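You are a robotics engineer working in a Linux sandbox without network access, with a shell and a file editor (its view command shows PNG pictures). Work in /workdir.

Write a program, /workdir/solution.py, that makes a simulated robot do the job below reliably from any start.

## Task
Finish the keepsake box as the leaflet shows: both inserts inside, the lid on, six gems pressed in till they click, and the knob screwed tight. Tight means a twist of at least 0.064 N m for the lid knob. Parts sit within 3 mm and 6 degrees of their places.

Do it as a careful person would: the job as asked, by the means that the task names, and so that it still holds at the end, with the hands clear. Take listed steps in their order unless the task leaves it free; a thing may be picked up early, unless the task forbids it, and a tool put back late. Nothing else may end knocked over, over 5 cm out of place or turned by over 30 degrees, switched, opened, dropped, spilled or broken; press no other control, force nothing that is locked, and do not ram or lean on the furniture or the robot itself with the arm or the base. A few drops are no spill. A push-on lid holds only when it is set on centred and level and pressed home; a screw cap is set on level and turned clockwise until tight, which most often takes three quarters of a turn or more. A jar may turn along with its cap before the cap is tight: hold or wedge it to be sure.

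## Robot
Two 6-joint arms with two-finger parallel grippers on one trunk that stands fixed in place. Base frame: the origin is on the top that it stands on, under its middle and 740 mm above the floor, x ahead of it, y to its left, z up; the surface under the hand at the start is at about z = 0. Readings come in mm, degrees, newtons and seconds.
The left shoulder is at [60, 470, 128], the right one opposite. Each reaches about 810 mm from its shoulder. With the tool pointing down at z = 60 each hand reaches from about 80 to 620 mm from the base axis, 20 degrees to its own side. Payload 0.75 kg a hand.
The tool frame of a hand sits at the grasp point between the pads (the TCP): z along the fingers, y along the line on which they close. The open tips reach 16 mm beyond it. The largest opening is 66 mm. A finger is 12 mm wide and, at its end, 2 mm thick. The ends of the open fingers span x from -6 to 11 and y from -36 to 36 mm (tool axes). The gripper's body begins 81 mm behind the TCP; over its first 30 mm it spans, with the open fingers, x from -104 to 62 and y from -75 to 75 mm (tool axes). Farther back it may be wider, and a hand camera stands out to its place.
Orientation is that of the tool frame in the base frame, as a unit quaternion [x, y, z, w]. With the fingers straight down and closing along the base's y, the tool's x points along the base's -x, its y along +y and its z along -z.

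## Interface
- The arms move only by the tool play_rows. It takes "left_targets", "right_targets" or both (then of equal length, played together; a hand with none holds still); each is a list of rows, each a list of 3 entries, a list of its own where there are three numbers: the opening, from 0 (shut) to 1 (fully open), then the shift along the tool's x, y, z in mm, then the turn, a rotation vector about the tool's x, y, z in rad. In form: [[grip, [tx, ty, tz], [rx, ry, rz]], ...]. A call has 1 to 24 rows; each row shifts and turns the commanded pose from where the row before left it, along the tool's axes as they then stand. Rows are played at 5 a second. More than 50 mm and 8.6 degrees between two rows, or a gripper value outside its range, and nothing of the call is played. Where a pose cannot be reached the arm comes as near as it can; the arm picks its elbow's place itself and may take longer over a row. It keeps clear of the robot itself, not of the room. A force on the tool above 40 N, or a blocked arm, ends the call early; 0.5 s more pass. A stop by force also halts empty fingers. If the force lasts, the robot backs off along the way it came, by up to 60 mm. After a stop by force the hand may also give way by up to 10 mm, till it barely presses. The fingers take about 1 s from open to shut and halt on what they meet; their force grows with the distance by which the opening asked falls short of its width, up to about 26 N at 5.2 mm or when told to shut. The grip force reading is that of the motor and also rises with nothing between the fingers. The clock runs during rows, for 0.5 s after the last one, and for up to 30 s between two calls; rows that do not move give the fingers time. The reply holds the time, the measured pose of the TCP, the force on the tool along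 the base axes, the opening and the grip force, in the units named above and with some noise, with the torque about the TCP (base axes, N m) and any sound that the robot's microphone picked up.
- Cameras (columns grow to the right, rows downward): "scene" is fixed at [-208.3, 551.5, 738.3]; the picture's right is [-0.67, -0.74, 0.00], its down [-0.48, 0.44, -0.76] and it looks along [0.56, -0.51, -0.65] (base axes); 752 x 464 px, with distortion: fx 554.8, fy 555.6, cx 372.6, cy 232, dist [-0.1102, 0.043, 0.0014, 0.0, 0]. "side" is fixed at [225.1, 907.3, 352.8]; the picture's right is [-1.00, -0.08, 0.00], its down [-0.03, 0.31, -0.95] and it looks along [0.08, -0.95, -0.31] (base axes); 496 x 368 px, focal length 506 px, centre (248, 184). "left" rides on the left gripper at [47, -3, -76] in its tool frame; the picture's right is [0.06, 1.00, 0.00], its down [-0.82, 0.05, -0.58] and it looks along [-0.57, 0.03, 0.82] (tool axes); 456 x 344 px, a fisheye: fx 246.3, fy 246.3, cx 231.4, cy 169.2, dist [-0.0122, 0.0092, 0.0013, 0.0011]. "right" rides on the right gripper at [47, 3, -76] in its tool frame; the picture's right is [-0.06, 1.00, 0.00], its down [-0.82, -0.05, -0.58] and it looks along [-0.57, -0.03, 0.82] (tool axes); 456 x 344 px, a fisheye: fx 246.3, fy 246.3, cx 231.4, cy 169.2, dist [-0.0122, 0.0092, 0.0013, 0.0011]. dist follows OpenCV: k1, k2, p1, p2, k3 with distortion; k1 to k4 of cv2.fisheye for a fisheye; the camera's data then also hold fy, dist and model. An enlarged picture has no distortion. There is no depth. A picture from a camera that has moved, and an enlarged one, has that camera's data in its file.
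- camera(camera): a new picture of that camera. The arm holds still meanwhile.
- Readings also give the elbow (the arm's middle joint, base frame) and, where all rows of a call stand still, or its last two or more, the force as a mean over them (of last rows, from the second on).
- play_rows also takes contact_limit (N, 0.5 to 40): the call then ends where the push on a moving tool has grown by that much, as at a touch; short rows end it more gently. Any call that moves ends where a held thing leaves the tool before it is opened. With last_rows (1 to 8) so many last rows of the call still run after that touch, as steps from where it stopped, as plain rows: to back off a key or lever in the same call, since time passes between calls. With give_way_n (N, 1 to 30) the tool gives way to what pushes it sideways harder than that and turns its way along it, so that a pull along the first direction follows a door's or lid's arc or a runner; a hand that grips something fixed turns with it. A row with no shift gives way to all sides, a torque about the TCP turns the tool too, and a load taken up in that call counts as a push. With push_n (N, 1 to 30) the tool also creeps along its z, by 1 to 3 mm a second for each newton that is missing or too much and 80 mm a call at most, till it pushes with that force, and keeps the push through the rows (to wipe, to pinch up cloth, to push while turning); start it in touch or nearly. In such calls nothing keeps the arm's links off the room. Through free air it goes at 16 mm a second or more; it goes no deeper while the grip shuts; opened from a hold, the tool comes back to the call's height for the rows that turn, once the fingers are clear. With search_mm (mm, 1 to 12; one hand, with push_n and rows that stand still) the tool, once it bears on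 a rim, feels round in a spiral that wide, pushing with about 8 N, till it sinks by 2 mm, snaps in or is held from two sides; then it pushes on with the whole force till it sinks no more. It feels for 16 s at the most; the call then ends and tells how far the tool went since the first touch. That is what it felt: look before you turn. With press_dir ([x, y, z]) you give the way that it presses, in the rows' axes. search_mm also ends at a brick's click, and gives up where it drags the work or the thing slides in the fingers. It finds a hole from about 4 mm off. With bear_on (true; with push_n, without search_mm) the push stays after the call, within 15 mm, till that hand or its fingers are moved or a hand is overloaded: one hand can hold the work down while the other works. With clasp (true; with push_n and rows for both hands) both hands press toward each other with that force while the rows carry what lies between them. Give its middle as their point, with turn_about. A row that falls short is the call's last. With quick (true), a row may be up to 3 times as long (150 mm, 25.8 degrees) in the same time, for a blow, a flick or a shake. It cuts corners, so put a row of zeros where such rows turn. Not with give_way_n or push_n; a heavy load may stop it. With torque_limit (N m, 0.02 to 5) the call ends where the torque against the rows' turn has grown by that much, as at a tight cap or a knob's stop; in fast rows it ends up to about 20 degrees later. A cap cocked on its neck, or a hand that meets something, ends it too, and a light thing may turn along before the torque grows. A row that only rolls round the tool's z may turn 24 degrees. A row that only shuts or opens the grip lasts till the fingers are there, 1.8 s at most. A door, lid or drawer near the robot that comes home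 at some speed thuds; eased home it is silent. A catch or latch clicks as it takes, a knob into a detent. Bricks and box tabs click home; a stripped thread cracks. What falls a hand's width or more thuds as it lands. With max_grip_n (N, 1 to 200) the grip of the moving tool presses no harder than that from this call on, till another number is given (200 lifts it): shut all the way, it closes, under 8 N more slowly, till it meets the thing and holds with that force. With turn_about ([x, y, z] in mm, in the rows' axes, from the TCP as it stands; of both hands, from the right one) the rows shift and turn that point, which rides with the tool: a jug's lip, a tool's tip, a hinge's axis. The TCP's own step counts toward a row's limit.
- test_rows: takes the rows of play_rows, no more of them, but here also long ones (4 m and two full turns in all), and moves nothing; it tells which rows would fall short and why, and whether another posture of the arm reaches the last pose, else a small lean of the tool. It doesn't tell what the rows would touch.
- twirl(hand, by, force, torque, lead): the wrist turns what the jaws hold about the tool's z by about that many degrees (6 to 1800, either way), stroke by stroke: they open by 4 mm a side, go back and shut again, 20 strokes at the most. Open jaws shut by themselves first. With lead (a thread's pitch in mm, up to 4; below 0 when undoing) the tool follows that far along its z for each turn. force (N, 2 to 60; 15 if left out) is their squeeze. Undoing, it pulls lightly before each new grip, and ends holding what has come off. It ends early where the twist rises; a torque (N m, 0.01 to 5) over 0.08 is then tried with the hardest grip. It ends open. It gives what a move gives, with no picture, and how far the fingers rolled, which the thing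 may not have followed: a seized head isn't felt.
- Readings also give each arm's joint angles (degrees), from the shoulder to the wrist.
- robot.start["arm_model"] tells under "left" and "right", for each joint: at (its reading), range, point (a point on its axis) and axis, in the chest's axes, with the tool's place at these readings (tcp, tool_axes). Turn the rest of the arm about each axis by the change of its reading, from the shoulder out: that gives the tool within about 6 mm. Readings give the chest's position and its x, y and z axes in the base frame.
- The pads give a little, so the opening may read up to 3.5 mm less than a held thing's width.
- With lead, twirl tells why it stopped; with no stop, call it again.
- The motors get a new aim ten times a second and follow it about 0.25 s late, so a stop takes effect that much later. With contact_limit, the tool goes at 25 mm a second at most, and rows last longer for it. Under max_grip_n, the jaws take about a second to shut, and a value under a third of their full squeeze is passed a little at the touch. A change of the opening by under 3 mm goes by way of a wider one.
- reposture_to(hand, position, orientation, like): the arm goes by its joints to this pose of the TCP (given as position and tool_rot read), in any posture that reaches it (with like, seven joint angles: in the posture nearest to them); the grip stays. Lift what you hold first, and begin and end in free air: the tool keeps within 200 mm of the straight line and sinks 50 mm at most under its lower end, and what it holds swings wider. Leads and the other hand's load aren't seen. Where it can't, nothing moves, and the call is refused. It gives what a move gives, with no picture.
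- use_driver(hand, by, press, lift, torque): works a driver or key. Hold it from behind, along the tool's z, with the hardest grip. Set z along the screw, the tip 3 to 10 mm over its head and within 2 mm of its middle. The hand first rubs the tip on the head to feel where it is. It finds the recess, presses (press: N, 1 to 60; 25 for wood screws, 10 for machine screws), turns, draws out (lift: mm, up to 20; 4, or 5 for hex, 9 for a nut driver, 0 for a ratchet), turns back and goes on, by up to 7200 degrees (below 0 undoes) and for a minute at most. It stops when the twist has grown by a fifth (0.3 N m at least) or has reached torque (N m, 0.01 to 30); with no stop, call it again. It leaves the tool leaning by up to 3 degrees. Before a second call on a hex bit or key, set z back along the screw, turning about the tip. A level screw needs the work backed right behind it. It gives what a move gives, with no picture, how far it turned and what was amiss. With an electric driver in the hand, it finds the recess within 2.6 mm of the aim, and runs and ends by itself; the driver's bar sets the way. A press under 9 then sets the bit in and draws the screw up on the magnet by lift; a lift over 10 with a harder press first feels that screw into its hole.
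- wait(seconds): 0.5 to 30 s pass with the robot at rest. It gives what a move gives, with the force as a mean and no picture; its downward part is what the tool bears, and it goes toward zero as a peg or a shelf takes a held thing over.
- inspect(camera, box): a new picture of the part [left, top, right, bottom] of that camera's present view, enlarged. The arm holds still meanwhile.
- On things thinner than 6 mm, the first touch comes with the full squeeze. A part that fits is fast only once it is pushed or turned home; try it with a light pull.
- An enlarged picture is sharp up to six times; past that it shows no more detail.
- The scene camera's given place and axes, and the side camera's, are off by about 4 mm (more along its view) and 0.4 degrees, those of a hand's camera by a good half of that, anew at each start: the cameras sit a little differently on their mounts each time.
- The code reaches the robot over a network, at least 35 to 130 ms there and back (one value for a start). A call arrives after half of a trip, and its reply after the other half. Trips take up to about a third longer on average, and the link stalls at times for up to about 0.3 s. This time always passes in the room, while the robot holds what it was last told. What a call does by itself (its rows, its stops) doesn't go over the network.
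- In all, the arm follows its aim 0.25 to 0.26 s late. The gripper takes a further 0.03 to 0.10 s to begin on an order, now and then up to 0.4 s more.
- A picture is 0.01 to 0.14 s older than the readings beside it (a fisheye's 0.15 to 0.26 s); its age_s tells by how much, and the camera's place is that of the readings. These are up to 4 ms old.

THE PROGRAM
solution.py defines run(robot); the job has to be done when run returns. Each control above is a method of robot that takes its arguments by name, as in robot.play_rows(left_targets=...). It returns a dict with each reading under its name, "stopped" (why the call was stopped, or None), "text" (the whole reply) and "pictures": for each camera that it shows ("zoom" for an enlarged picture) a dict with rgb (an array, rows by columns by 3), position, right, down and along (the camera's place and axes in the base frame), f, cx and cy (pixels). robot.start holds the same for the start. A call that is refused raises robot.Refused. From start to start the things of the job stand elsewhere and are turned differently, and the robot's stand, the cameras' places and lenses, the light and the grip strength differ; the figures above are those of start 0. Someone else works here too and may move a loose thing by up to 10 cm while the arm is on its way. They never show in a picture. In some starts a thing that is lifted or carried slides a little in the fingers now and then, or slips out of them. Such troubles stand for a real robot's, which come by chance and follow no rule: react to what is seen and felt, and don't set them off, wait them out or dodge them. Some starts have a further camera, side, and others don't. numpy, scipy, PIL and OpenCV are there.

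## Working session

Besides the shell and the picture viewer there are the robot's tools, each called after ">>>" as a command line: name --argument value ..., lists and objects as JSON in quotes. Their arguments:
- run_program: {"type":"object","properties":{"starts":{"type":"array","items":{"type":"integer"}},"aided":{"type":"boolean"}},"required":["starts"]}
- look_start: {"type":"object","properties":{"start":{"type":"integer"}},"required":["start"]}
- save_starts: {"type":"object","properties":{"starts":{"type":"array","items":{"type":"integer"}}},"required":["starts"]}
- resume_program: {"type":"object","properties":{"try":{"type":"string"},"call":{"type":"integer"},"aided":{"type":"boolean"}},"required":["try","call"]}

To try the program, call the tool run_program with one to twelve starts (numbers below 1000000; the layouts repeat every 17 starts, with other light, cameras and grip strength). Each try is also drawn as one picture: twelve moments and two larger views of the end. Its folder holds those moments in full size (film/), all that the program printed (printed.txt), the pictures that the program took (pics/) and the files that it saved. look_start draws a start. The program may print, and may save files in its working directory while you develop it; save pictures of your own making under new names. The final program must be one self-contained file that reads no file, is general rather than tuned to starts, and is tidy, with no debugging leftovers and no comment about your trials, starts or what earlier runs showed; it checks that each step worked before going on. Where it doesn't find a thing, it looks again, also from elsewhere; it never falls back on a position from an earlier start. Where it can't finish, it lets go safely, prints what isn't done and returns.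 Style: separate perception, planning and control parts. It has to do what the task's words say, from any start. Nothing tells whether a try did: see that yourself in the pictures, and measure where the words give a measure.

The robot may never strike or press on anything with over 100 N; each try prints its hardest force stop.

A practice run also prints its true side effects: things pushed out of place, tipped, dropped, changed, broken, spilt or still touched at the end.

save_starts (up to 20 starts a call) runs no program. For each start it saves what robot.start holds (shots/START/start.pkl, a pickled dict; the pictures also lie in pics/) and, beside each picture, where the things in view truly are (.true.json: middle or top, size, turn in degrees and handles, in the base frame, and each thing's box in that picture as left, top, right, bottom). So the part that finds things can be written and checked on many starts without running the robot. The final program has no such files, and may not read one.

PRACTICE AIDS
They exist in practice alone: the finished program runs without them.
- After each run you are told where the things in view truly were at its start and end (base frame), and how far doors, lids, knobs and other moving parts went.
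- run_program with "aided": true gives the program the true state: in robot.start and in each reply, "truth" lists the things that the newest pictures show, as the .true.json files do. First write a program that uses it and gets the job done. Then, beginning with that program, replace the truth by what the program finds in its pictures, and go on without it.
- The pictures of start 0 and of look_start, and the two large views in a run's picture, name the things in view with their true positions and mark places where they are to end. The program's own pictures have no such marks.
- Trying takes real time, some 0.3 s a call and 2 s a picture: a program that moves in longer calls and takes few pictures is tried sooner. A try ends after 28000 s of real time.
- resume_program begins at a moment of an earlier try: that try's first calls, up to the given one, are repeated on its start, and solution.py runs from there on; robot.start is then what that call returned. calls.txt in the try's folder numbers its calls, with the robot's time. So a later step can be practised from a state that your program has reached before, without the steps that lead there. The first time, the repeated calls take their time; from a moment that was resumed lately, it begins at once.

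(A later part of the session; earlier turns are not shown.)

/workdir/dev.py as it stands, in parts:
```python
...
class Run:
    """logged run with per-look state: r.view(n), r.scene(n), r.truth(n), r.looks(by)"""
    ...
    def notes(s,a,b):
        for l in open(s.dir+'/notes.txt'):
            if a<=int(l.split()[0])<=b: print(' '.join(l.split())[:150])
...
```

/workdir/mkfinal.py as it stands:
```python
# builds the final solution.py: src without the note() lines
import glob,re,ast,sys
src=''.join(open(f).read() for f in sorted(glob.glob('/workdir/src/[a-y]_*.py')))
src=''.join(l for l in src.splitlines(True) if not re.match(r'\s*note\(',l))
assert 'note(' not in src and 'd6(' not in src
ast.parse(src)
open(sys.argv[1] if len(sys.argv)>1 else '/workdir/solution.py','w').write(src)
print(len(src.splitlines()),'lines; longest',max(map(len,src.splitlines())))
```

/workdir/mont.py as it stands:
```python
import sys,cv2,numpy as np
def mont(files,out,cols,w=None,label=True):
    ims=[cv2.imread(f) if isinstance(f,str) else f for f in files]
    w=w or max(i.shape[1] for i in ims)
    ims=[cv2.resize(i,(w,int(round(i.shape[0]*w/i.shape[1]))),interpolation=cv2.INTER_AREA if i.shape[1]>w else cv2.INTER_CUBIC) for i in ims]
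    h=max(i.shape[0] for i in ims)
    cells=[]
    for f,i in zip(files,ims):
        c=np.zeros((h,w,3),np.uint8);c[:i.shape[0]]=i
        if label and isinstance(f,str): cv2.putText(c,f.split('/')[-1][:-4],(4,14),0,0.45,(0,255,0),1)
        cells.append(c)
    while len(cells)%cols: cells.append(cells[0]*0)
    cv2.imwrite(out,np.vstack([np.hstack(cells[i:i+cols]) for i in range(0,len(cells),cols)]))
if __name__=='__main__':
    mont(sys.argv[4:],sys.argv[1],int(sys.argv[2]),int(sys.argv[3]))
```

>>> run_program --starts '[238,242,339,371,307,360,356,303,322,330,366,344]' --aided true

```text
start 238: the program ran to its end; ended at 1522 s after 625 calls; force stops 0; side effects: none; picture: runs/035_start238/film.png
truly, at the start (base frame, mm): ring insert middle [264.0, 269.0, 20.0], turned -128.0 degrees; earring insert middle [213.0, -136.0, 19.0], turned 92.0 degrees; keepsake box lid middle [393.0, 331.0, 20.0], turned 109.0 degrees; oval gem middle [527.0, -203.0, 6.0], turned -135.0 degrees; oval gem middle [295.0, -22.0, 14.0], turned 38.0 degrees; square gem middle [210.0, -290.0, 14.0], turned -93.0 degrees; square gem middle [474.0, -224.0, 14.0], turned -24.0 degrees; round gem middle [229.0, 3.0, 14.0], turned -153.0 degrees; round gem middle [330.0, -104.0, 14.0], turned -132.0 degrees; lid knob middle [334.0, -392.0, 14.0], turned -29.0 degrees; keepsake box middle [370.0, 37.0, 28.0], turned -90.0 degrees; yellow oval gem middle [320.0, -173.0, 14.0], turned -70.0 degrees; keepsake box project board middle [350.0, 37.0, 4.0], turned -90.0 degrees; red square gem middle [265.0, -228.0, 14.0], turned -70.0 degrees; keepsake box leaflet middle [600.0, 37.0, 133.0], turned -90.0 degrees; pink t-shirt middle [326.0, 577.0, 32.0],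 its own corners (two of the hem, then the upper outer ends) [[240.0, 562.0, 2.0], [318.0, 581.0, 1.0], [374.0, 478.0, 1.0], [269.0, 650.0, 1.0]], the middle of its top edge [415.0, 549.0, 2.0], 20% lying open
truly, at the end (base frame, mm): ring insert middle [368.0, 90.0, 26.0], turned -91.0 degrees; earring insert middle [366.0, -13.0, 25.0], turned 89.0 degrees; keepsake box lid middle [367.0, 38.0, 54.0], turned 89.0 degrees; oval gem middle [367.0, 2.0, 64.0], turned 88.0 degrees; oval gem middle [368.0, 74.0, 64.0], turned 91.0 degrees; square gem middle [366.0, -24.0, 64.0], turned -91.0 degrees; square gem middle [369.0, 100.0, 64.0], turned 179.0 degrees; round gem middle [369.0, 125.0, 64.0], turned -153.0 degrees; round gem middle [366.0, -49.0, 64.0], turned -118.0 degrees; lid knob middle [367.0, 38.0, 71.0], turned 54.0 degrees; red square gem middle [265.0, -228.0, 14.0], turned -70.0 degrees; pink t-shirt middle [326.0, 577.0, 32.0], its own corners (two of the hem, then the upper outer ends) [[240.0, 562.0, 2.0], [318.0, 581.0, 1.0], [374.0, 478.0, 1.0], [269.0, 650.0, 1.0]], the middle of its top edge [415.0, 549.0, 2.0], 20% lying open; yellow oval gem middle [320.0, -173.0, 14.0], turned -70.0 degrees; keepsake box middle [367.0, 38.0, 28.0], turned -91.0 degrees; keepsake box project board middle [350.0, 37.0, 4.0], turned -90.0 degrees
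The keepsake box is finished.

start 242: the program ran to its end; ended at 1570 s after 644 calls; force stops 0; side effects: none; picture: runs/035_start242/film.png
truly, at the start (base frame, mm): ring insert middle [285.0, 319.0, 20.0], turned 148.0 degrees; earring insert middle [420.0, -400.0, 11.0], turned -49.0 degrees; keepsake box lid middle [269.0, 129.0, 20.0], turned 88.0 degrees; oval gem middle [292.0, 2.0, 14.0], turned 89.0 degrees; oval gem middle [227.0, -193.0, 14.0], turned 178.0 degrees; square gem middle [446.0, -67.0, 14.0], turned 139.0 degrees; square gem middle [205.0, 27.0, 14.0], turned 59.0 degrees; round gem middle [291.0, -394.0, 6.0], turned -90.0 degrees; round gem middle [259.0, -340.0, 6.0], turned 52.0 degrees; lid knob middle [219.0, -310.0, 22.0], turned -105.0 degrees; yellow oval gem middle [320.0, -173.0, 14.0], turned -70.0 degrees; red square gem middle [265.0, -228.0, 14.0], turned -70.0 degrees; keepsake box middle [370.0, 37.0, 28.0], turned -90.0 degrees; keepsake box project board middle [350.0, 37.0, 4.0], turned -90.0 degrees; keepsake box leaflet middle [605.0, 12.0, 133.0], turned -90.0 degrees
truly, at the end (base frame, mm): ring insert middle [371.0, 91.0, 26.0], turned 90.0 degrees; earring insert middle [371.0, -12.0, 25.0], turned 90.0 degrees; keepsake box lid middle [370.0, 39.0, 54.0], turned 90.0 degrees; oval gem middle [370.0, 75.0, 64.0], turned 91.0 degrees; oval gem middle [370.0, 3.0, 64.0], turned 91.0 degrees; square gem middle [370.0, 101.0, 64.0], turned 0.0 degrees; square gem middle [370.0, -23.0, 64.0], turned 91.0 degrees; round gem middle [371.0, -48.0, 64.0], turned -29.0 degrees; round gem middle [369.0, 126.0, 64.0], turned 33.0 degrees; lid knob middle [370.0, 39.0, 71.0], turned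 -134.0 degrees; red square gem middle [265.0, -228.0, 14.0], turned -70.0 degrees; pink t-shirt middle [326.0, 576.0, 32.0], its own corners (two of the hem, then the upper outer ends) [[241.0, 562.0, 2.0], [318.0, 580.0, 1.0], [374.0, 478.0, 1.0], [269.0, 650.0, 1.0]], the middle of its top edge [416.0, 549.0, 2.0], 20% lying open; yellow oval gem middle [320.0, -173.0, 14.0], turned -70.0 degrees; keepsake box middle [370.0, 40.0, 28.0], turned -90.0 degrees; keepsake box project board middle [350.0, 37.0, 4.0], turned -90.0 degrees
The keepsake box is finished.

start 339: the program ran to its end; ended at 1472 s after 613 calls; force stops 0; side effects: none; picture: runs/035_start339/film.png
truly, at the start (base frame, mm): ring insert middle [167.0, 255.0, 20.0], turned -97.0 degrees; earring insert middle [356.0, -94.0, 19.0], turned -173.0 degrees; keepsake box lid middle [233.0, 397.0, 20.0], turned -153.0 degrees; oval gem middle [265.0, 97.0, 14.0], turned 17.0 degrees; oval gem middle [457.0, -202.0, 11.0], turned -123.0 degrees; square gem middle [428.0, 1.0, 14.0], turned 113.0 degrees; square gem middle [162.0, -16.0, 14.0], turned -39.0 degrees; round gem middle [392.0, -335.0, 6.0], turned -48.0 degrees; round gem middle [367.0, -291.0, 6.0], turned 180.0 degrees; lid knob middle [488.0, -153.0, 14.0], turned 173.0 degrees; yellow oval gem middle [270.0, -123.0, 14.0], turned -70.0 degrees; red square gem middle [215.0, -178.0, 14.0], turned -70.0 degrees; keepsake box middle [320.0, 87.0, 28.0], turned -90.0 degrees; keepsake box project board middle [300.0, 87.0, 4.0], turned -90.0 degrees; keepsake box leaflet middle [552.0, 109.0, 133.0], turned -90.0 degrees
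truly, at the end (base frame, mm): ring insert middle [320.0, 136.0, 26.0], turned -90.0 degrees; earring insert middle [318.0, 33.0, 25.0], turned -90.0 degrees; keepsake box lid middle [318.0, 84.0, 54.0], turned 90.0 degrees; oval gem middle [319.0, 120.0, 64.0], turned 90.0 degrees; oval gem middle [318.0, 48.0, 64.0], turned -91.0 degrees; square gem middle [319.0, 146.0, 64.0], turned 89.0 degrees; square gem middle [318.0, 22.0, 64.0], turned -91.0 degrees; round gem middle [318.0, -3.0, 64.0], turned 11.0 degrees; round gem middle [319.0, 171.0, 64.0], turned 120.0 degrees; lid knob middle [318.0, 84.0, 71.0], turned 114.0 degrees; pink t-shirt middle [276.0, 627.0, 32.0], its own corners (two of the hem, then the upper outer ends) [[190.0, 612.0, 2.0], [267.0, 631.0, 1.0], [324.0, 528.0, 1.0], [219.0, 700.0, 1.0]], the middle of its top edge [365.0, 599.0, 2.0], 20% lying open; red square gem middle [215.0, -178.0, 14.0], turned -70.0 degrees; yellow oval gem middle [270.0, -123.0, 14.0], turned -70.0 degrees; keepsake box middle [318.0, 84.0, 28.0], turned -90.0 degrees; keepsake box project board middle [300.0, 87.0, 4.0], turned -90.0 degrees
The keepsake box is finished.

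start 371: the program ran to its end; ended at 1813 s after 747 calls; force stops 0; side effects: none; picture: runs/035_start371/film.png
truly, at the start (base frame, mm): ring insert middle [246.0, 221.0, 20.0], turned -60.0 degrees; earring insert middle [286.0, 49.0, 19.0], turned 73.0 degrees; keepsake box lid middle [332.0, 353.0, 20.0], turned 176.0 degrees; oval gem middle [455.0, -72.0, 14.0], turned 64.0 degrees; oval gem middle [301.0, -261.0, 14.0], turned -79.0 degrees; square gem middle [190.0, -337.0, 6.0], turned -107.0 degrees; square gem middle [458.0, -116.0, 14.0], turned -133.0 degrees; round gem middle [174.0, -22.0, 6.0], turned 103.0 degrees; round gem middle [416.0, -382.0, 6.0], turned 118.0 degrees; lid knob middle [224.0, -217.0, 22.0], turned -86.0 degrees; keepsake box middle [370.0, 37.0, 28.0], turned -90.0 degrees; keepsake box project board middle [350.0, 37.0, 4.0], turned -90.0 degrees; yellow oval gem middle [320.0, -173.0, 14.0], turned -70.0 degrees; red square gem middle [265.0, -228.0, 14.0], turned -70.0 degrees; keepsake box leaflet middle [600.0, 37.0, 133.0], turned -90.0 degrees
truly, at the end (base frame, mm): ring insert middle [360.0, 95.0, 26.0], turned -93.0 degrees; earring insert middle [354.0, -8.0, 25.0], turned 86.0 degrees; keepsake box lid middle [356.0, 43.0, 54.0], turned 86.0 degrees; oval gem middle [359.0, 79.0, 64.0], turned 88.0 degrees; oval gem middle [354.0, 7.0, 64.0], turned 87.0 degrees; square gem middle [352.0, -19.0, 64.0], turned -94.0 degrees; square gem middle [361.0, 105.0, 64.0], turned 176.0 degrees; round gem middle [362.0, 130.0, 64.0], turned 146.0 degrees; round gem middle [351.0, -44.0, 64.0], turned 175.0 degrees; lid knob middle [356.0, 43.0, 71.0], turned -116.0 degrees; red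 square gem middle [265.0, -228.0, 14.0], turned -70.0 degrees; pink t-shirt middle [326.0, 577.0, 32.0], its own corners (two of the hem, then the upper outer ends) [[240.0, 562.0, 2.0], [318.0, 581.0, 1.0], [374.0, 478.0, 1.0], [269.0, 650.0, 1.0]], the middle of its top edge [415.0, 549.0, 2.0], 20% lying open; yellow oval gem middle [320.0, -173.0, 14.0], turned -70.0 degrees; keepsake box middle [356.0, 43.0, 28.0], turned -94.0 degrees; keepsake box project board middle [350.0, 37.0, 4.0], turned -90.0 degrees
The keepsake box is finished.

start 307: the program ran to its end; ended at 1378 s after 556 calls; force stops 0; side effects: none; picture: runs/035_start307/film.png
truly, at the start (base frame, mm): ring insert middle [278.0, 351.0, 20.0], turned 105.0 degrees; earring insert middle [167.0, -109.0, 16.0], turned 33.0 degrees; keepsake box lid middle [499.0, 360.0, 20.0], turned -1.0 degrees; oval gem middle [435.0, 14.0, 14.0], turned -30.0 degrees; oval gem middle [465.0, -88.0, 14.0], turned -12.0 degrees; square gem middle [294.0, -3.0, 14.0], turned 54.0 degrees; square gem middle [348.0, -74.0, 14.0], turned 145.0 degrees; round gem middle [239.0, 81.0, 14.0], turned 105.0 degrees; round gem middle [484.0, -263.0, 14.0], turned 2.0 degrees; lid knob middle [227.0, -10.0, 22.0], turned -21.0 degrees; yellow oval gem middle [320.0, -123.0, 14.0], turned -70.0 degrees; red square gem middle [265.0, -178.0, 14.0], turned -70.0 degrees; keepsake box middle [370.0, 87.0, 28.0], turned -90.0 degrees; keepsake box project board middle [350.0, 87.0, 4.0], turned -90.0 degrees; keepsake box leaflet middle [600.0, 87.0, 133.0], turned -90.0 degrees
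truly, at the end (base frame, mm): ring insert middle [367.0, 143.0, 26.0], turned 91.0 degrees; earring insert middle [369.0, 40.0, 25.0], turned -89.0 degrees; keepsake box lid middle [367.0, 91.0, 54.0], turned -89.0 degrees; oval gem middle [366.0, 127.0, 64.0], turned -90.0 degrees; oval gem middle [367.0, 55.0, 64.0], turned 90.0 degrees; square gem middle [366.0, 153.0, 64.0], turned 1.0 degrees; square gem middle [367.0, 29.0, 64.0], turned -89.0 degrees; round gem middle [366.0, 178.0, 64.0], turned 105.0 degrees; round gem middle [368.0, 4.0, 64.0], turned 153.0 degrees; lid knob middle [367.0, 91.0, 71.0], turned -7.0 degrees; red square gem middle [265.0, -178.0, 14.0], turned -70.0 degrees; pink t-shirt middle [326.0, 627.0, 32.0], its own corners (two of the hem, then the upper outer ends) [[240.0, 612.0, 2.0], [317.0, 631.0, 1.0], [374.0, 528.0, 1.0], [269.0, 700.0, 1.0]], the middle of its top edge [415.0, 599.0, 2.0], 20% lying open; yellow oval gem middle [320.0, -123.0, 14.0], turned -70.0 degrees; keepsake box middle [367.0, 92.0, 28.0], turned -89.0 degrees; keepsake box project board middle [350.0, 87.0, 4.0], turned -90.0 degrees
The keepsake box is finished.

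start 360: the program ran to its end; ended at 1539 s after 655 calls; force stops 0; side effects: none; picture: runs/035_start360/film.png
truly, at the start (base frame, mm): ring insert middle [218.0, 71.0, 20.0], turned 63.0 degrees; earring insert middle [264.0, -305.0, 19.0], turned 12.0 degrees; keepsake box lid middle [261.0, 245.0, 20.0], turned -23.0 degrees; oval gem middle [240.0, -166.0, 14.0], turned -29.0 degrees; oval gem middle [221.0, -71.0, 14.0], turned 149.0 degrees; square gem middle [145.0, 21.0, 6.0], turned 132.0 degrees; square gem middle [442.0, -145.0, 14.0], turned -155.0 degrees; round gem middle [115.0, -157.0, 6.0], turned -147.0 degrees; round gem middle [490.0, -276.0, 14.0], turned -92.0 degrees; lid knob middle [342.0, -220.0, 22.0], turned 117.0 degrees; keepsake box middle [370.0, 37.0, 28.0], turned -90.0 degrees; keepsake box project board middle [350.0, 37.0, 4.0], turned -90.0 degrees; yellow oval gem middle [320.0, -173.0, 14.0], turned -70.0 degrees; red square gem middle [265.0, -228.0, 14.0], turned -70.0 degrees; keepsake box leaflet middle [609.0, 1.0, 133.0], turned -90.0 degrees
truly, at the end (base frame, mm): ring insert middle [370.0, 90.0, 26.0], turned 89.0 degrees; earring insert middle [369.0, -14.0, 25.0], turned 90.0 degrees; keepsake box lid middle [369.0, 38.0, 54.0], turned -91.0 degrees; oval gem middle [369.0, 2.0, 64.0], turned 91.0 degrees; oval gem middle [370.0, 74.0, 64.0], turned 90.0 degrees; square gem middle [370.0, 100.0, 64.0], turned 89.0 degrees; square gem middle [368.0, -24.0, 64.0], turned -91.0 degrees; round gem middle [370.0, 125.0, 64.0], turned 150.0 degrees; round gem middle [368.0, -49.0, 64.0], turned -18.0 degrees; lid knob middle [369.0, 38.0, 71.0], turned 73.0 degrees; red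 square gem middle [265.0, -228.0, 14.0], turned -70.0 degrees; pink t-shirt middle [326.0, 577.0, 32.0], its own corners (two of the hem, then the upper outer ends) [[240.0, 562.0, 2.0], [318.0, 581.0, 1.0], [374.0, 478.0, 1.0], [269.0, 650.0, 1.0]], the middle of its top edge [415.0, 549.0, 2.0], 20% lying open; yellow oval gem middle [320.0, -173.0, 14.0], turned -70.0 degrees; keepsake box middle [369.0, 38.0, 28.0], turned -91.0 degrees; keepsake box project board middle [350.0, 37.0, 4.0], turned -90.0 degrees
Fitting the ring insert: the ring insert isn't in its seat.
The keepsake box is finished.

start 356: the program ran to its end; ended at 1563 s after 646 calls; force stops 0; side effects: none; picture: runs/035_start356/film.png
truly, at the start (base frame, mm): ring insert middle [167.0, 255.0, 20.0], turned -97.0 degrees; earring insert middle [356.0, -94.0, 19.0], turned -173.0 degrees; keepsake box lid middle [233.0, 397.0, 20.0], turned -153.0 degrees; oval gem middle [265.0, 97.0, 14.0], turned 17.0 degrees; oval gem middle [457.0, -202.0, 11.0], turned -123.0 degrees; square gem middle [428.0, 1.0, 14.0], turned 113.0 degrees; square gem middle [162.0, -16.0, 14.0], turned -39.0 degrees; round gem middle [392.0, -335.0, 6.0], turned -48.0 degrees; round gem middle [367.0, -291.0, 6.0], turned 180.0 degrees; lid knob middle [488.0, -153.0, 14.0], turned 173.0 degrees; yellow oval gem middle [270.0, -123.0, 14.0], turned -70.0 degrees; red square gem middle [215.0, -178.0, 14.0], turned -70.0 degrees; keepsake box middle [320.0, 87.0, 28.0], turned -90.0 degrees; keepsake box project board middle [300.0, 87.0, 4.0], turned -90.0 degrees; keepsake box leaflet middle [552.0, 109.0, 133.0], turned -90.0 degrees
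truly, at the end (base frame, mm): ring insert middle [325.0, 137.0, 26.0], turned -91.0 degrees; earring insert middle [324.0, 33.0, 25.0], turned -91.0 degrees; keepsake box lid middle [324.0, 85.0, 54.0], turned 89.0 degrees; oval gem middle [324.0, 121.0, 64.0], turned 88.0 degrees; oval gem middle [323.0, 49.0, 64.0], turned 89.0 degrees; square gem middle [325.0, 147.0, 64.0], turned 89.0 degrees; square gem middle [323.0, 23.0, 64.0], turned -91.0 degrees; round gem middle [323.0, -2.0, 64.0], turned -5.0 degrees; round gem middle [325.0, 172.0, 64.0], turned 89.0 degrees; lid knob middle [324.0, 85.0, 71.0], turned 81.0 degrees; pink t-shirt middle [276.0, 627.0, 32.0], its own corners (two of the hem, then the upper outer ends) [[190.0, 612.0, 2.0], [267.0, 631.0, 1.0], [324.0, 528.0, 1.0], [219.0, 700.0, 1.0]], the middle of its top edge [365.0, 599.0, 2.0], 20% lying open; red square gem middle [215.0, -178.0, 14.0], turned -70.0 degrees; yellow oval gem middle [270.0, -123.0, 14.0], turned -70.0 degrees; keepsake box middle [324.0, 85.0, 28.0], turned -91.0 degrees; keepsake box project board middle [300.0, 87.0, 4.0], turned -90.0 degrees
The keepsake box is finished.

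start 303: the program ran to its end; ended at 1629 s after 680 calls; force stops 0; side effects: none; picture: runs/035_start303/film.png
truly, at the start (base frame, mm): ring insert middle [246.0, 221.0, 20.0], turned -60.0 degrees; earring insert middle [286.0, 49.0, 19.0], turned 73.0 degrees; keepsake box lid middle [332.0, 353.0, 20.0], turned 176.0 degrees; oval gem middle [455.0, -72.0, 14.0], turned 64.0 degrees; oval gem middle [301.0, -261.0, 14.0], turned -79.0 degrees; square gem middle [189.0, -337.0, 6.0], turned -107.0 degrees; square gem middle [458.0, -116.0, 14.0], turned -133.0 degrees; round gem middle [174.0, -22.0, 6.0], turned 103.0 degrees; round gem middle [416.0, -382.0, 6.0], turned 117.0 degrees; lid knob middle [224.0, -217.0, 22.0], turned -86.0 degrees; yellow oval gem middle [320.0, -173.0, 14.0], turned -70.0 degrees; red square gem middle [265.0, -228.0, 14.0], turned -70.0 degrees; keepsake box middle [370.0, 37.0, 28.0], turned -90.0 degrees; keepsake box project board middle [350.0, 37.0, 4.0], turned -90.0 degrees; keepsake box leaflet middle [600.0, 37.0, 133.0], turned -90.0 degrees
truly, at the end (base frame, mm): ring insert middle [374.0, 85.0, 26.0], turned -90.0 degrees; earring insert middle [374.0, -17.0, 25.0], turned 90.0 degrees; keepsake box lid middle [373.0, 34.0, 54.0], turned 90.0 degrees; oval gem middle [374.0, 70.0, 64.0], turned 89.0 degrees; oval gem middle [373.0, -2.0, 64.0], turned 89.0 degrees; square gem middle [373.0, -28.0, 64.0], turned -90.0 degrees; square gem middle [374.0, 96.0, 64.0], turned -90.0 degrees; round gem middle [374.0, 121.0, 64.0], turned 72.0 degrees; round gem middle [373.0, -53.0, 64.0], turned 180.0 degrees; lid knob middle [373.0, 34.0, 71.0], turned -140.0 degrees; red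 square gem middle [265.0, -228.0, 14.0], turned -70.0 degrees; pink t-shirt middle [326.0, 576.0, 32.0], its own corners (two of the hem, then the upper outer ends) [[241.0, 562.0, 2.0], [318.0, 580.0, 1.0], [374.0, 478.0, 1.0], [269.0, 650.0, 1.0]], the middle of its top edge [416.0, 549.0, 2.0], 20% lying open; yellow oval gem middle [320.0, -173.0, 14.0], turned -70.0 degrees; keepsake box project board middle [350.0, 37.0, 4.0], turned -90.0 degrees; keepsake box middle [374.0, 34.0, 28.0], turned -90.0 degrees
The keepsake box is finished.

start 322: the program ran to its end; ended at 1479 s after 611 calls; force stops 0; side effects: none; picture: runs/035_start322/film.png
truly, at the start (base frame, mm): ring insert middle [167.0, 255.0, 20.0], turned -97.0 degrees; earring insert middle [356.0, -94.0, 19.0], turned -173.0 degrees; keepsake box lid middle [233.0, 397.0, 20.0], turned -153.0 degrees; oval gem middle [265.0, 97.0, 14.0], turned 17.0 degrees; oval gem middle [457.0, -202.0, 11.0], turned -123.0 degrees; square gem middle [428.0, 1.0, 14.0], turned 113.0 degrees; square gem middle [162.0, -16.0, 14.0], turned -39.0 degrees; round gem middle [392.0, -335.0, 6.0], turned -48.0 degrees; round gem middle [367.0, -291.0, 6.0], turned 180.0 degrees; lid knob middle [488.0, -153.0, 14.0], turned 173.0 degrees; yellow oval gem middle [270.0, -123.0, 14.0], turned -70.0 degrees; keepsake box middle [320.0, 87.0, 28.0], turned -90.0 degrees; red square gem middle [215.0, -178.0, 14.0], turned -70.0 degrees; keepsake box project board middle [300.0, 87.0, 4.0], turned -90.0 degrees; keepsake box leaflet middle [552.0, 109.0, 133.0], turned -90.0 degrees; pink t-shirt middle [276.0, 627.0, 32.0], its own corners (two of the hem, then the upper outer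 ends) [[190.0, 612.0, 2.0], [267.0, 631.0, 1.0], [324.0, 528.0, 1.0], [219.0, 700.0, 1.0]], the middle of its top edge [365.0, 599.0, 2.0], 20% lying open
truly, at the end (base frame, mm): ring insert middle [325.0, 134.0, 26.0], turned -91.0 degrees; earring insert middle [323.0, 31.0, 25.0], turned -91.0 degrees; keepsake box lid middle [324.0, 82.0, 54.0], turned 89.0 degrees; oval gem middle [324.0, 118.0, 64.0], turned 89.0 degrees; oval gem middle [323.0, 46.0, 64.0], turned 89.0 degrees; square gem middle [325.0, 144.0, 64.0], turned 89.0 degrees; square gem middle [323.0, 20.0, 64.0], turned -91.0 degrees; round gem middle [322.0, -5.0, 64.0], turned -39.0 degrees; round gem middle [325.0, 169.0, 64.0], turned 72.0 degrees; lid knob middle [324.0, 82.0, 71.0], turned 80.0 degrees; pink t-shirt middle [276.0, 627.0, 32.0], its own corners (two of the hem, then the upper outer ends) [[190.0, 612.0, 2.0], [267.0, 631.0, 1.0], [324.0, 528.0, 1.0], [219.0, 700.0, 1.0]], the middle of its top edge [365.0, 599.0, 2.0], 20% lying open; red square gem middle [215.0, -178.0, 14.0], turned -70.0 degrees; yellow oval gem middle [270.0, -123.0, 14.0], turned -70.0 degrees; keepsake box middle [324.0, 82.0, 28.0], turned -91.0 degrees; keepsake box project board middle [300.0, 87.0, 4.0], turned -90.0 degrees
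The keepsake box is finished.

start 330: the program ran to its end; ended at 1461 s after 630 calls; force stops 0; side effects: none; picture: runs/035_start330/film.png
truly, at the start (base frame, mm): ring insert middle [206.0, 394.0, 20.0], turned 38.0 degrees; earring insert middle [188.0, -282.0, 18.0], turned -139.0 degrees; keepsake box lid middle [354.0, 370.0, 20.0], turned -77.0 degrees; oval gem middle [155.0, 43.0, 14.0], turned 65.0 degrees; oval gem middle [247.0, -22.0, 14.0], turned -111.0 degrees; square gem middle [171.0, -202.0, 14.0], turned -30.0 degrees; square gem middle [197.0, 167.0, 14.0], turned 166.0 degrees; round gem middle [444.0, -251.0, 14.0], turned -178.0 degrees; round gem middle [254.0, 55.0, 14.0], turned 19.0 degrees; lid knob middle [344.0, -151.0, 22.0], turned -166.0 degrees; pink t-shirt middle [276.0, 626.0, 32.0], its own corners (two of the hem, then the upper outer ends) [[191.0, 612.0, 2.0], [268.0, 630.0, 1.0], [324.0, 528.0, 1.0], [219.0, 700.0, 1.0]], the middle of its top edge [366.0, 599.0, 2.0], 20% lying open; red square gem middle [215.0, -178.0, 14.0], turned -70.0 degrees; yellow oval gem middle [270.0, -123.0, 14.0], turned -70.0 degrees
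truly, at the end (base frame, mm): ring insert middle [329.0, 144.0, 26.0], turned -90.0 degrees; earring insert middle [328.0, 42.0, 25.0], turned 89.0 degrees; keepsake box lid middle [328.0, 92.0, 54.0], turned -91.0 degrees; oval gem middle [328.0, 56.0, 64.0], turned 93.0 degrees; oval gem middle [328.0, 128.0, 64.0], turned -91.0 degrees; square gem middle [327.0, 30.0, 64.0], turned 89.0 degrees; square gem middle [328.0, 154.0, 64.0], turned 180.0 degrees; round gem middle [327.0, 5.0, 64.0], turned -131.0 degrees; round gem middle [329.0, 179.0, 64.0], turned 28.0 degrees; lid knob middle [328.0, 92.0, 71.0], turned -162.0 degrees; pink t-shirt middle [276.0, 626.0, 32.0], its own corners (two of the hem, then the upper outer ends) [[191.0, 612.0, 2.0], [268.0, 630.0, 1.0], [324.0, 528.0, 1.0], [219.0, 700.0, 1.0]], the middle of its top edge [366.0, 599.0, 2.0], 20% lying open; red square gem middle [215.0, -178.0, 14.0], turned -70.0 degrees; yellow oval gem middle [270.0, -123.0, 14.0], turned -70.0 degrees; keepsake box middle [328.0, 92.0, 28.0], turned -90.0 degrees; keepsake box project board middle [300.0, 87.0, 4.0], turned -90.0 degrees
The keepsake box is finished.

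start 366: the program ran to its end; ended at 1882 s after 742 calls; force stops 0; side effects: none; picture: runs/035_start366/film.png
truly, at the start (base frame, mm): ring insert middle [289.0, 309.0, 20.0], turned 59.0 degrees; earring insert middle [447.0, -366.0, 19.0], turned 90.0 degrees; keepsake box lid middle [402.0, 254.0, 20.0], turned 87.0 degrees; oval gem middle [268.0, -379.0, 12.0], turned 15.0 degrees; oval gem middle [268.0, -149.0, 14.0], turned -122.0 degrees; square gem middle [208.0, -247.0, 14.0], turned 27.0 degrees; square gem middle [531.0, -314.0, 6.0], turned -137.0 degrees; round gem middle [447.0, -43.0, 14.0], turned 52.0 degrees; round gem middle [153.0, -212.0, 6.0], turned 106.0 degrees; lid knob middle [313.0, -104.0, 22.0], turned 88.0 degrees; yellow oval gem middle [320.0, -223.0, 14.0], turned -70.0 degrees; keepsake box middle [370.0, -13.0, 28.0], turned -90.0 degrees; keepsake box project board middle [350.0, -13.0, 4.0], turned -90.0 degrees; red square gem middle [265.0, -278.0, 14.0], turned -70.0 degrees; keepsake box leaflet middle [605.0, -14.0, 133.0], turned -89.0 degrees; pink t-shirt middle [326.0, 526.0, 32.0], its own corners (two of the hem, then the upper outer ends) [[241.0, 512.0, 2.0], [318.0, 530.0, 1.0], [374.0, 428.0, 1.0], [269.0, 600.0, 1.0]], the middle of its top edge [416.0, 499.0, 2.0], 20% lying open
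truly, at the end (base frame, mm): ring insert middle [361.0, 41.0, 26.0], turned 91.0 degrees; earring insert middle [363.0, -62.0, 25.0], turned 91.0 degrees; keepsake box lid middle [362.0, -11.0, 54.0], turned 91.0 degrees; oval gem middle [362.0, -47.0, 64.0], turned -91.0 degrees; oval gem middle [361.0, 25.0, 64.0], turned -89.0 degrees; square gem middle [361.0, 51.0, 64.0], turned 1.0 degrees; square gem middle [362.0, -73.0, 64.0], turned -179.0 degrees; round gem middle [361.0, 76.0, 64.0], turned -5.0 degrees; round gem middle [363.0, -98.0, 64.0], turned 106.0 degrees; lid knob middle [362.0, -11.0, 71.0], turned 149.0 degrees; red square gem middle [265.0, -278.0, 14.0], turned -70.0 degrees; pink t-shirt middle [326.0, 526.0, 32.0], its own corners (two of the hem, then the upper outer ends) [[241.0, 512.0, 2.0], [318.0, 530.0, 1.0], [374.0, 428.0, 1.0], [269.0, 600.0, 1.0]], the middle of its top edge [416.0, 499.0, 2.0], 20% lying open; yellow oval gem middle [320.0, -223.0, 14.0], turned -70.0 degrees
The keepsake box is finished.

start 344: the program ran to its end; ended at 1945 s after 786 calls; force stops 0; side effects: none; picture: runs/035_start344/film.png
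truly, at the start (base frame, mm): ring insert middle [285.0, 319.0, 20.0], turned 148.0 degrees; earring insert middle [420.0, -400.0, 11.0], turned -49.0 degrees; keepsake box lid middle [269.0, 129.0, 20.0], turned 88.0 degrees; oval gem middle [292.0, 2.0, 14.0], turned 89.0 degrees; oval gem middle [227.0, -193.0, 14.0], turned 178.0 degrees; square gem middle [446.0, -67.0, 14.0], turned 139.0 degrees; square gem middle [205.0, 27.0, 14.0], turned 59.0 degrees; round gem middle [291.0, -394.0, 6.0], turned -90.0 degrees; round gem middle [259.0, -340.0, 6.0], turned 52.0 degrees; lid knob middle [219.0, -310.0, 22.0], turned -105.0 degrees; keepsake box middle [370.0, 37.0, 28.0], turned -90.0 degrees; yellow oval gem middle [320.0, -173.0, 14.0], turned -70.0 degrees; keepsake box project board middle [350.0, 37.0, 4.0], turned -90.0 degrees; red square gem middle [265.0, -228.0, 14.0], turned -70.0 degrees; keepsake box leaflet middle [605.0, 12.0, 133.0], turned -90.0 degrees
truly, at the end (base frame, mm): ring insert middle [357.0, 90.0, 26.0], turned 90.0 degrees; earring insert middle [358.0, -12.0, 25.0], turned 90.0 degrees; keepsake box lid middle [356.0, 39.0, 54.0], turned 90.0 degrees; oval gem middle [356.0, 75.0, 64.0], turned 92.0 degrees; oval gem middle [357.0, 3.0, 64.0], turned -88.0 degrees; square gem middle [357.0, -23.0, 64.0], turned -91.0 degrees; square gem middle [356.0, 101.0, 64.0], turned -3.0 degrees; round gem middle [357.0, -48.0, 64.0], turned -30.0 degrees; round gem middle [356.0, 126.0, 64.0], turned 122.0 degrees; lid knob middle [356.0, 39.0, 71.0], turned -148.0 degrees; red square gem middle [265.0, -228.0, 14.0], turned -70.0 degrees; pink t-shirt middle [326.0, 576.0, 32.0], its own corners (two of the hem, then the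 upper outer ends) [[241.0, 562.0, 2.0], [318.0, 580.0, 1.0], [374.0, 478.0, 1.0], [269.0, 650.0, 1.0]], the middle of its top edge [416.0, 549.0, 2.0], 20% lying open; yellow oval gem middle [320.0, -173.0, 14.0], turned -70.0 degrees; keepsake box middle [357.0, 39.0, 28.0], turned -90.0 degrees; keepsake box project board middle [350.0, 37.0, 4.0], turned -90.0 degrees
Fitting the lid: the lid doesn't go in.
Fitting the lid: the lid slipped out of the fingers.
Fitting the lid: the lid slipped out of the fingers.
The keepsake box is finished.
```

```bash
cd /workdir && export OMP_NUM_THREADS=1 && cp -r src src_v35; python3 -c "
from dev import *
r=Run('035_start344')
L=[l for l in open(r.dir+'/notes.txt') if 'found' not in l]
i=[k for k,l in enumerate(L) if 'PLAN the lid' in l][0]
for l in L[i-2:i+62]: print(' '.join(l.split())[:140])
"
```

```text
114 examine lid left [0.94] [1.06]
114 lies [271.37 134.24 17.63] 1.06 87.65
114 PLAN the lid left 180 0 True 11.92 [367.77 41.06 40.5 ] 0.41
116 fit box 0.69 0.67 518 [ 2.22 -0.2 -1.56 -0.02 0.17 -0.15]
118 fit lid 0.93 0.89 602 [-0.07 -1.88 0.35 0. 0.91 -0.04]
120 poised 2 0.59 [ 0.1 0.09 -0.09]
121 fit lid 0.90 0.88 1173 [ 0.21 -0. 0.11 0.08 -0.45 -0.02]
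121 poised 0 0.59 [ 0.01 0.53 -0.07]
123 lowered [-0.7 -0.54 -1.16 0.19 0.62 -0. ]
124 gripped 57.40 58.00
126 fit lid 0.91 0.87 544 [-0.65 -0.92 0.36 -0.09 0.05 -0.02]
126 hold [-0.43 0.28 -1.52 -0.58 -0.25 0.02] 57.40
128 poised 1 1.02 [ 0.27 -0.01 0.08]
129 fit lid 0.92 0.89 550 [ 0.06 0.03 0.06 -0.09 -0.22 0.04]
129 hold [-0.4 0.35 -1.58 -0.8 -0.34 -0.02] 57.40
129 fit box 0.72 0.69 516 [ 0.02 -3.26 -1.08 0.86 -0.03 0.04]
130 poised 1 0.60 [-0.05 0.15 -0. ]
134 entry [ 0.4 -1.29 0.86 -0.24 -0.06 -0.04]
135 down [ 0.41 -1.58 6.66 -0.24 -0.06 -0.04]
136 sunk [-0.09 -2.38 5.1 -0.94 -0.86 0.53]
136 SETBACK the lid the lid doesn't go in
140 poised 2 2.13 [-0.03 0.22 0.1 ]
144 set down [-1.6 -0.2 -1.71 0.16 0.15 -0.01]
168 work 0.71 0.65 [357.91 45.43 7.6 ] -89.97
175 tie [0.21 0.09] [-8.06 -5.33 -2.59] [ 0.85 -1.25 0.2 ]
175 SEATED? the lid False [266.0, 129.0, 20.0] 0 88.00
177 examine lid left [0.93] [1.]
177 lies [269.15 133.81 17.74] 1.00 88.04
177 PLAN the lid left 180 0 True 11.91 [357.91 45.43 42. ] 0.00
179 fit box 0.67 0.65 517 [ 2.04 -2.17 -1.41 0.04 0.14 0.52]
181 fit lid 0.92 0.88 597 [-0.56 -1.18 0.24 0.03 0.51 -0.11]
182 poised 1 0.97 [-0.15 -0.14 0.05]
183 fit lid 0.80 0.75 1166 [ 0.21 -0.06 0.41 0.07 -0.31 0.06]
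183 poised 0 0.94 [-0.27 0.14 -0.01]
186 lowered [ 0.53 -0.28 -0.77 -0.07 0.19 0.05]
187 gripped 57.40 58.00
188 REPLY left None stopped in row 8 (left hand): the held thing left the tool; the commanded pose is now the measured one []
188 SETBACK the lid the lid slipped out of the fingers
210 work 0.70 0.61 [359.32 44.28 7.95] -89.76
216 tie [0.11 0.09] [-5.81 -3.97 -0.43] [-1.62 -0.46 0.71]
216 SEATED? the lid False [264.0, 133.0, 20.0] 0 88.00
218 examine lid left [0.93] [1.34]
218 lies [266.45 138.22 17.85] 1.34 88.07
218 PLAN the lid left 180 0 True 11.95 [359.32 44.28 42. ] 0.00
220 fit box 0.67 0.66 518 [ 0.64 -1.13 -1.59 0.06 0.1 0.25]
222 fit lid 0.93 0.89 599 [ 0.17 -1.4 -0.13 -0.06 0.72 -0.01]
223 poised 1 0.49 [ 0.01 -0.11 0.08]
224 fit lid 0.85 0.78 1171 [ 0.22 -0.26 0.02 -0.16 -0.67 0.04]
224 poised 0 0.48 [0.17 0.55 0.04]
226 lowered [ 0.11 0.46 -1.78 0.44 0.86 -0.05]
227 gripped 57.40 58.00
229 fit lid 0.91 0.87 542 [ 0.09 -0.49 0.49 0.22 0.14 -0.11]
229 hold [-1.09 0.29 -2.27 -0.73 -0.19 0.06] 57.40
230 REPLY left None stopped in row 10 (left hand): the held thing left the tool; the commanded pose is now the measured one []
230 SETBACK the lid the lid slipped out of the fingers
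252 work 0.69 0.63 [358.08 44.6 8.06] -88.65
258 tie [0.18 0.12] [-8.88 -4.42 -0.78] [5.88 2.55 3.97]
258 SEATED? the lid False [258.0, 136.0, 20.0] 0 89.00
260 examine lid left [0.93] [0.95]
260 lies [261.02 141.14 17.53] 0.95 88.29
260 PLAN the lid left 180 0 True 11.90 [358.08 44.6 42. ] 0.00
262 fit box 0.75 0.71 517 [ 2.26 -1.7 -1.81 -0.11 0.24 -0.78]
264 fit lid 0.93 0.89 598 [-0.95 -1.44 0.47 0.22 0.65 -0.05]
266 poised 2 0.99 [-0.23 -0.09 0.04]
```

```bash
cd /workdir && python3 mkfinal.py && python3 undef.py solution.py | grep -v "unused local"; cp solution.py final_v35.py; wc solution.py; awk 'length>126' solution.py | wc -l; grep -n "note(\|pickle\|open(" solution.py | head
```

```text
2127 lines; longest 126
unused globals {'run'}
unused methods []
unused attrs set()
  2127  13180 107743 solution.py
0
```

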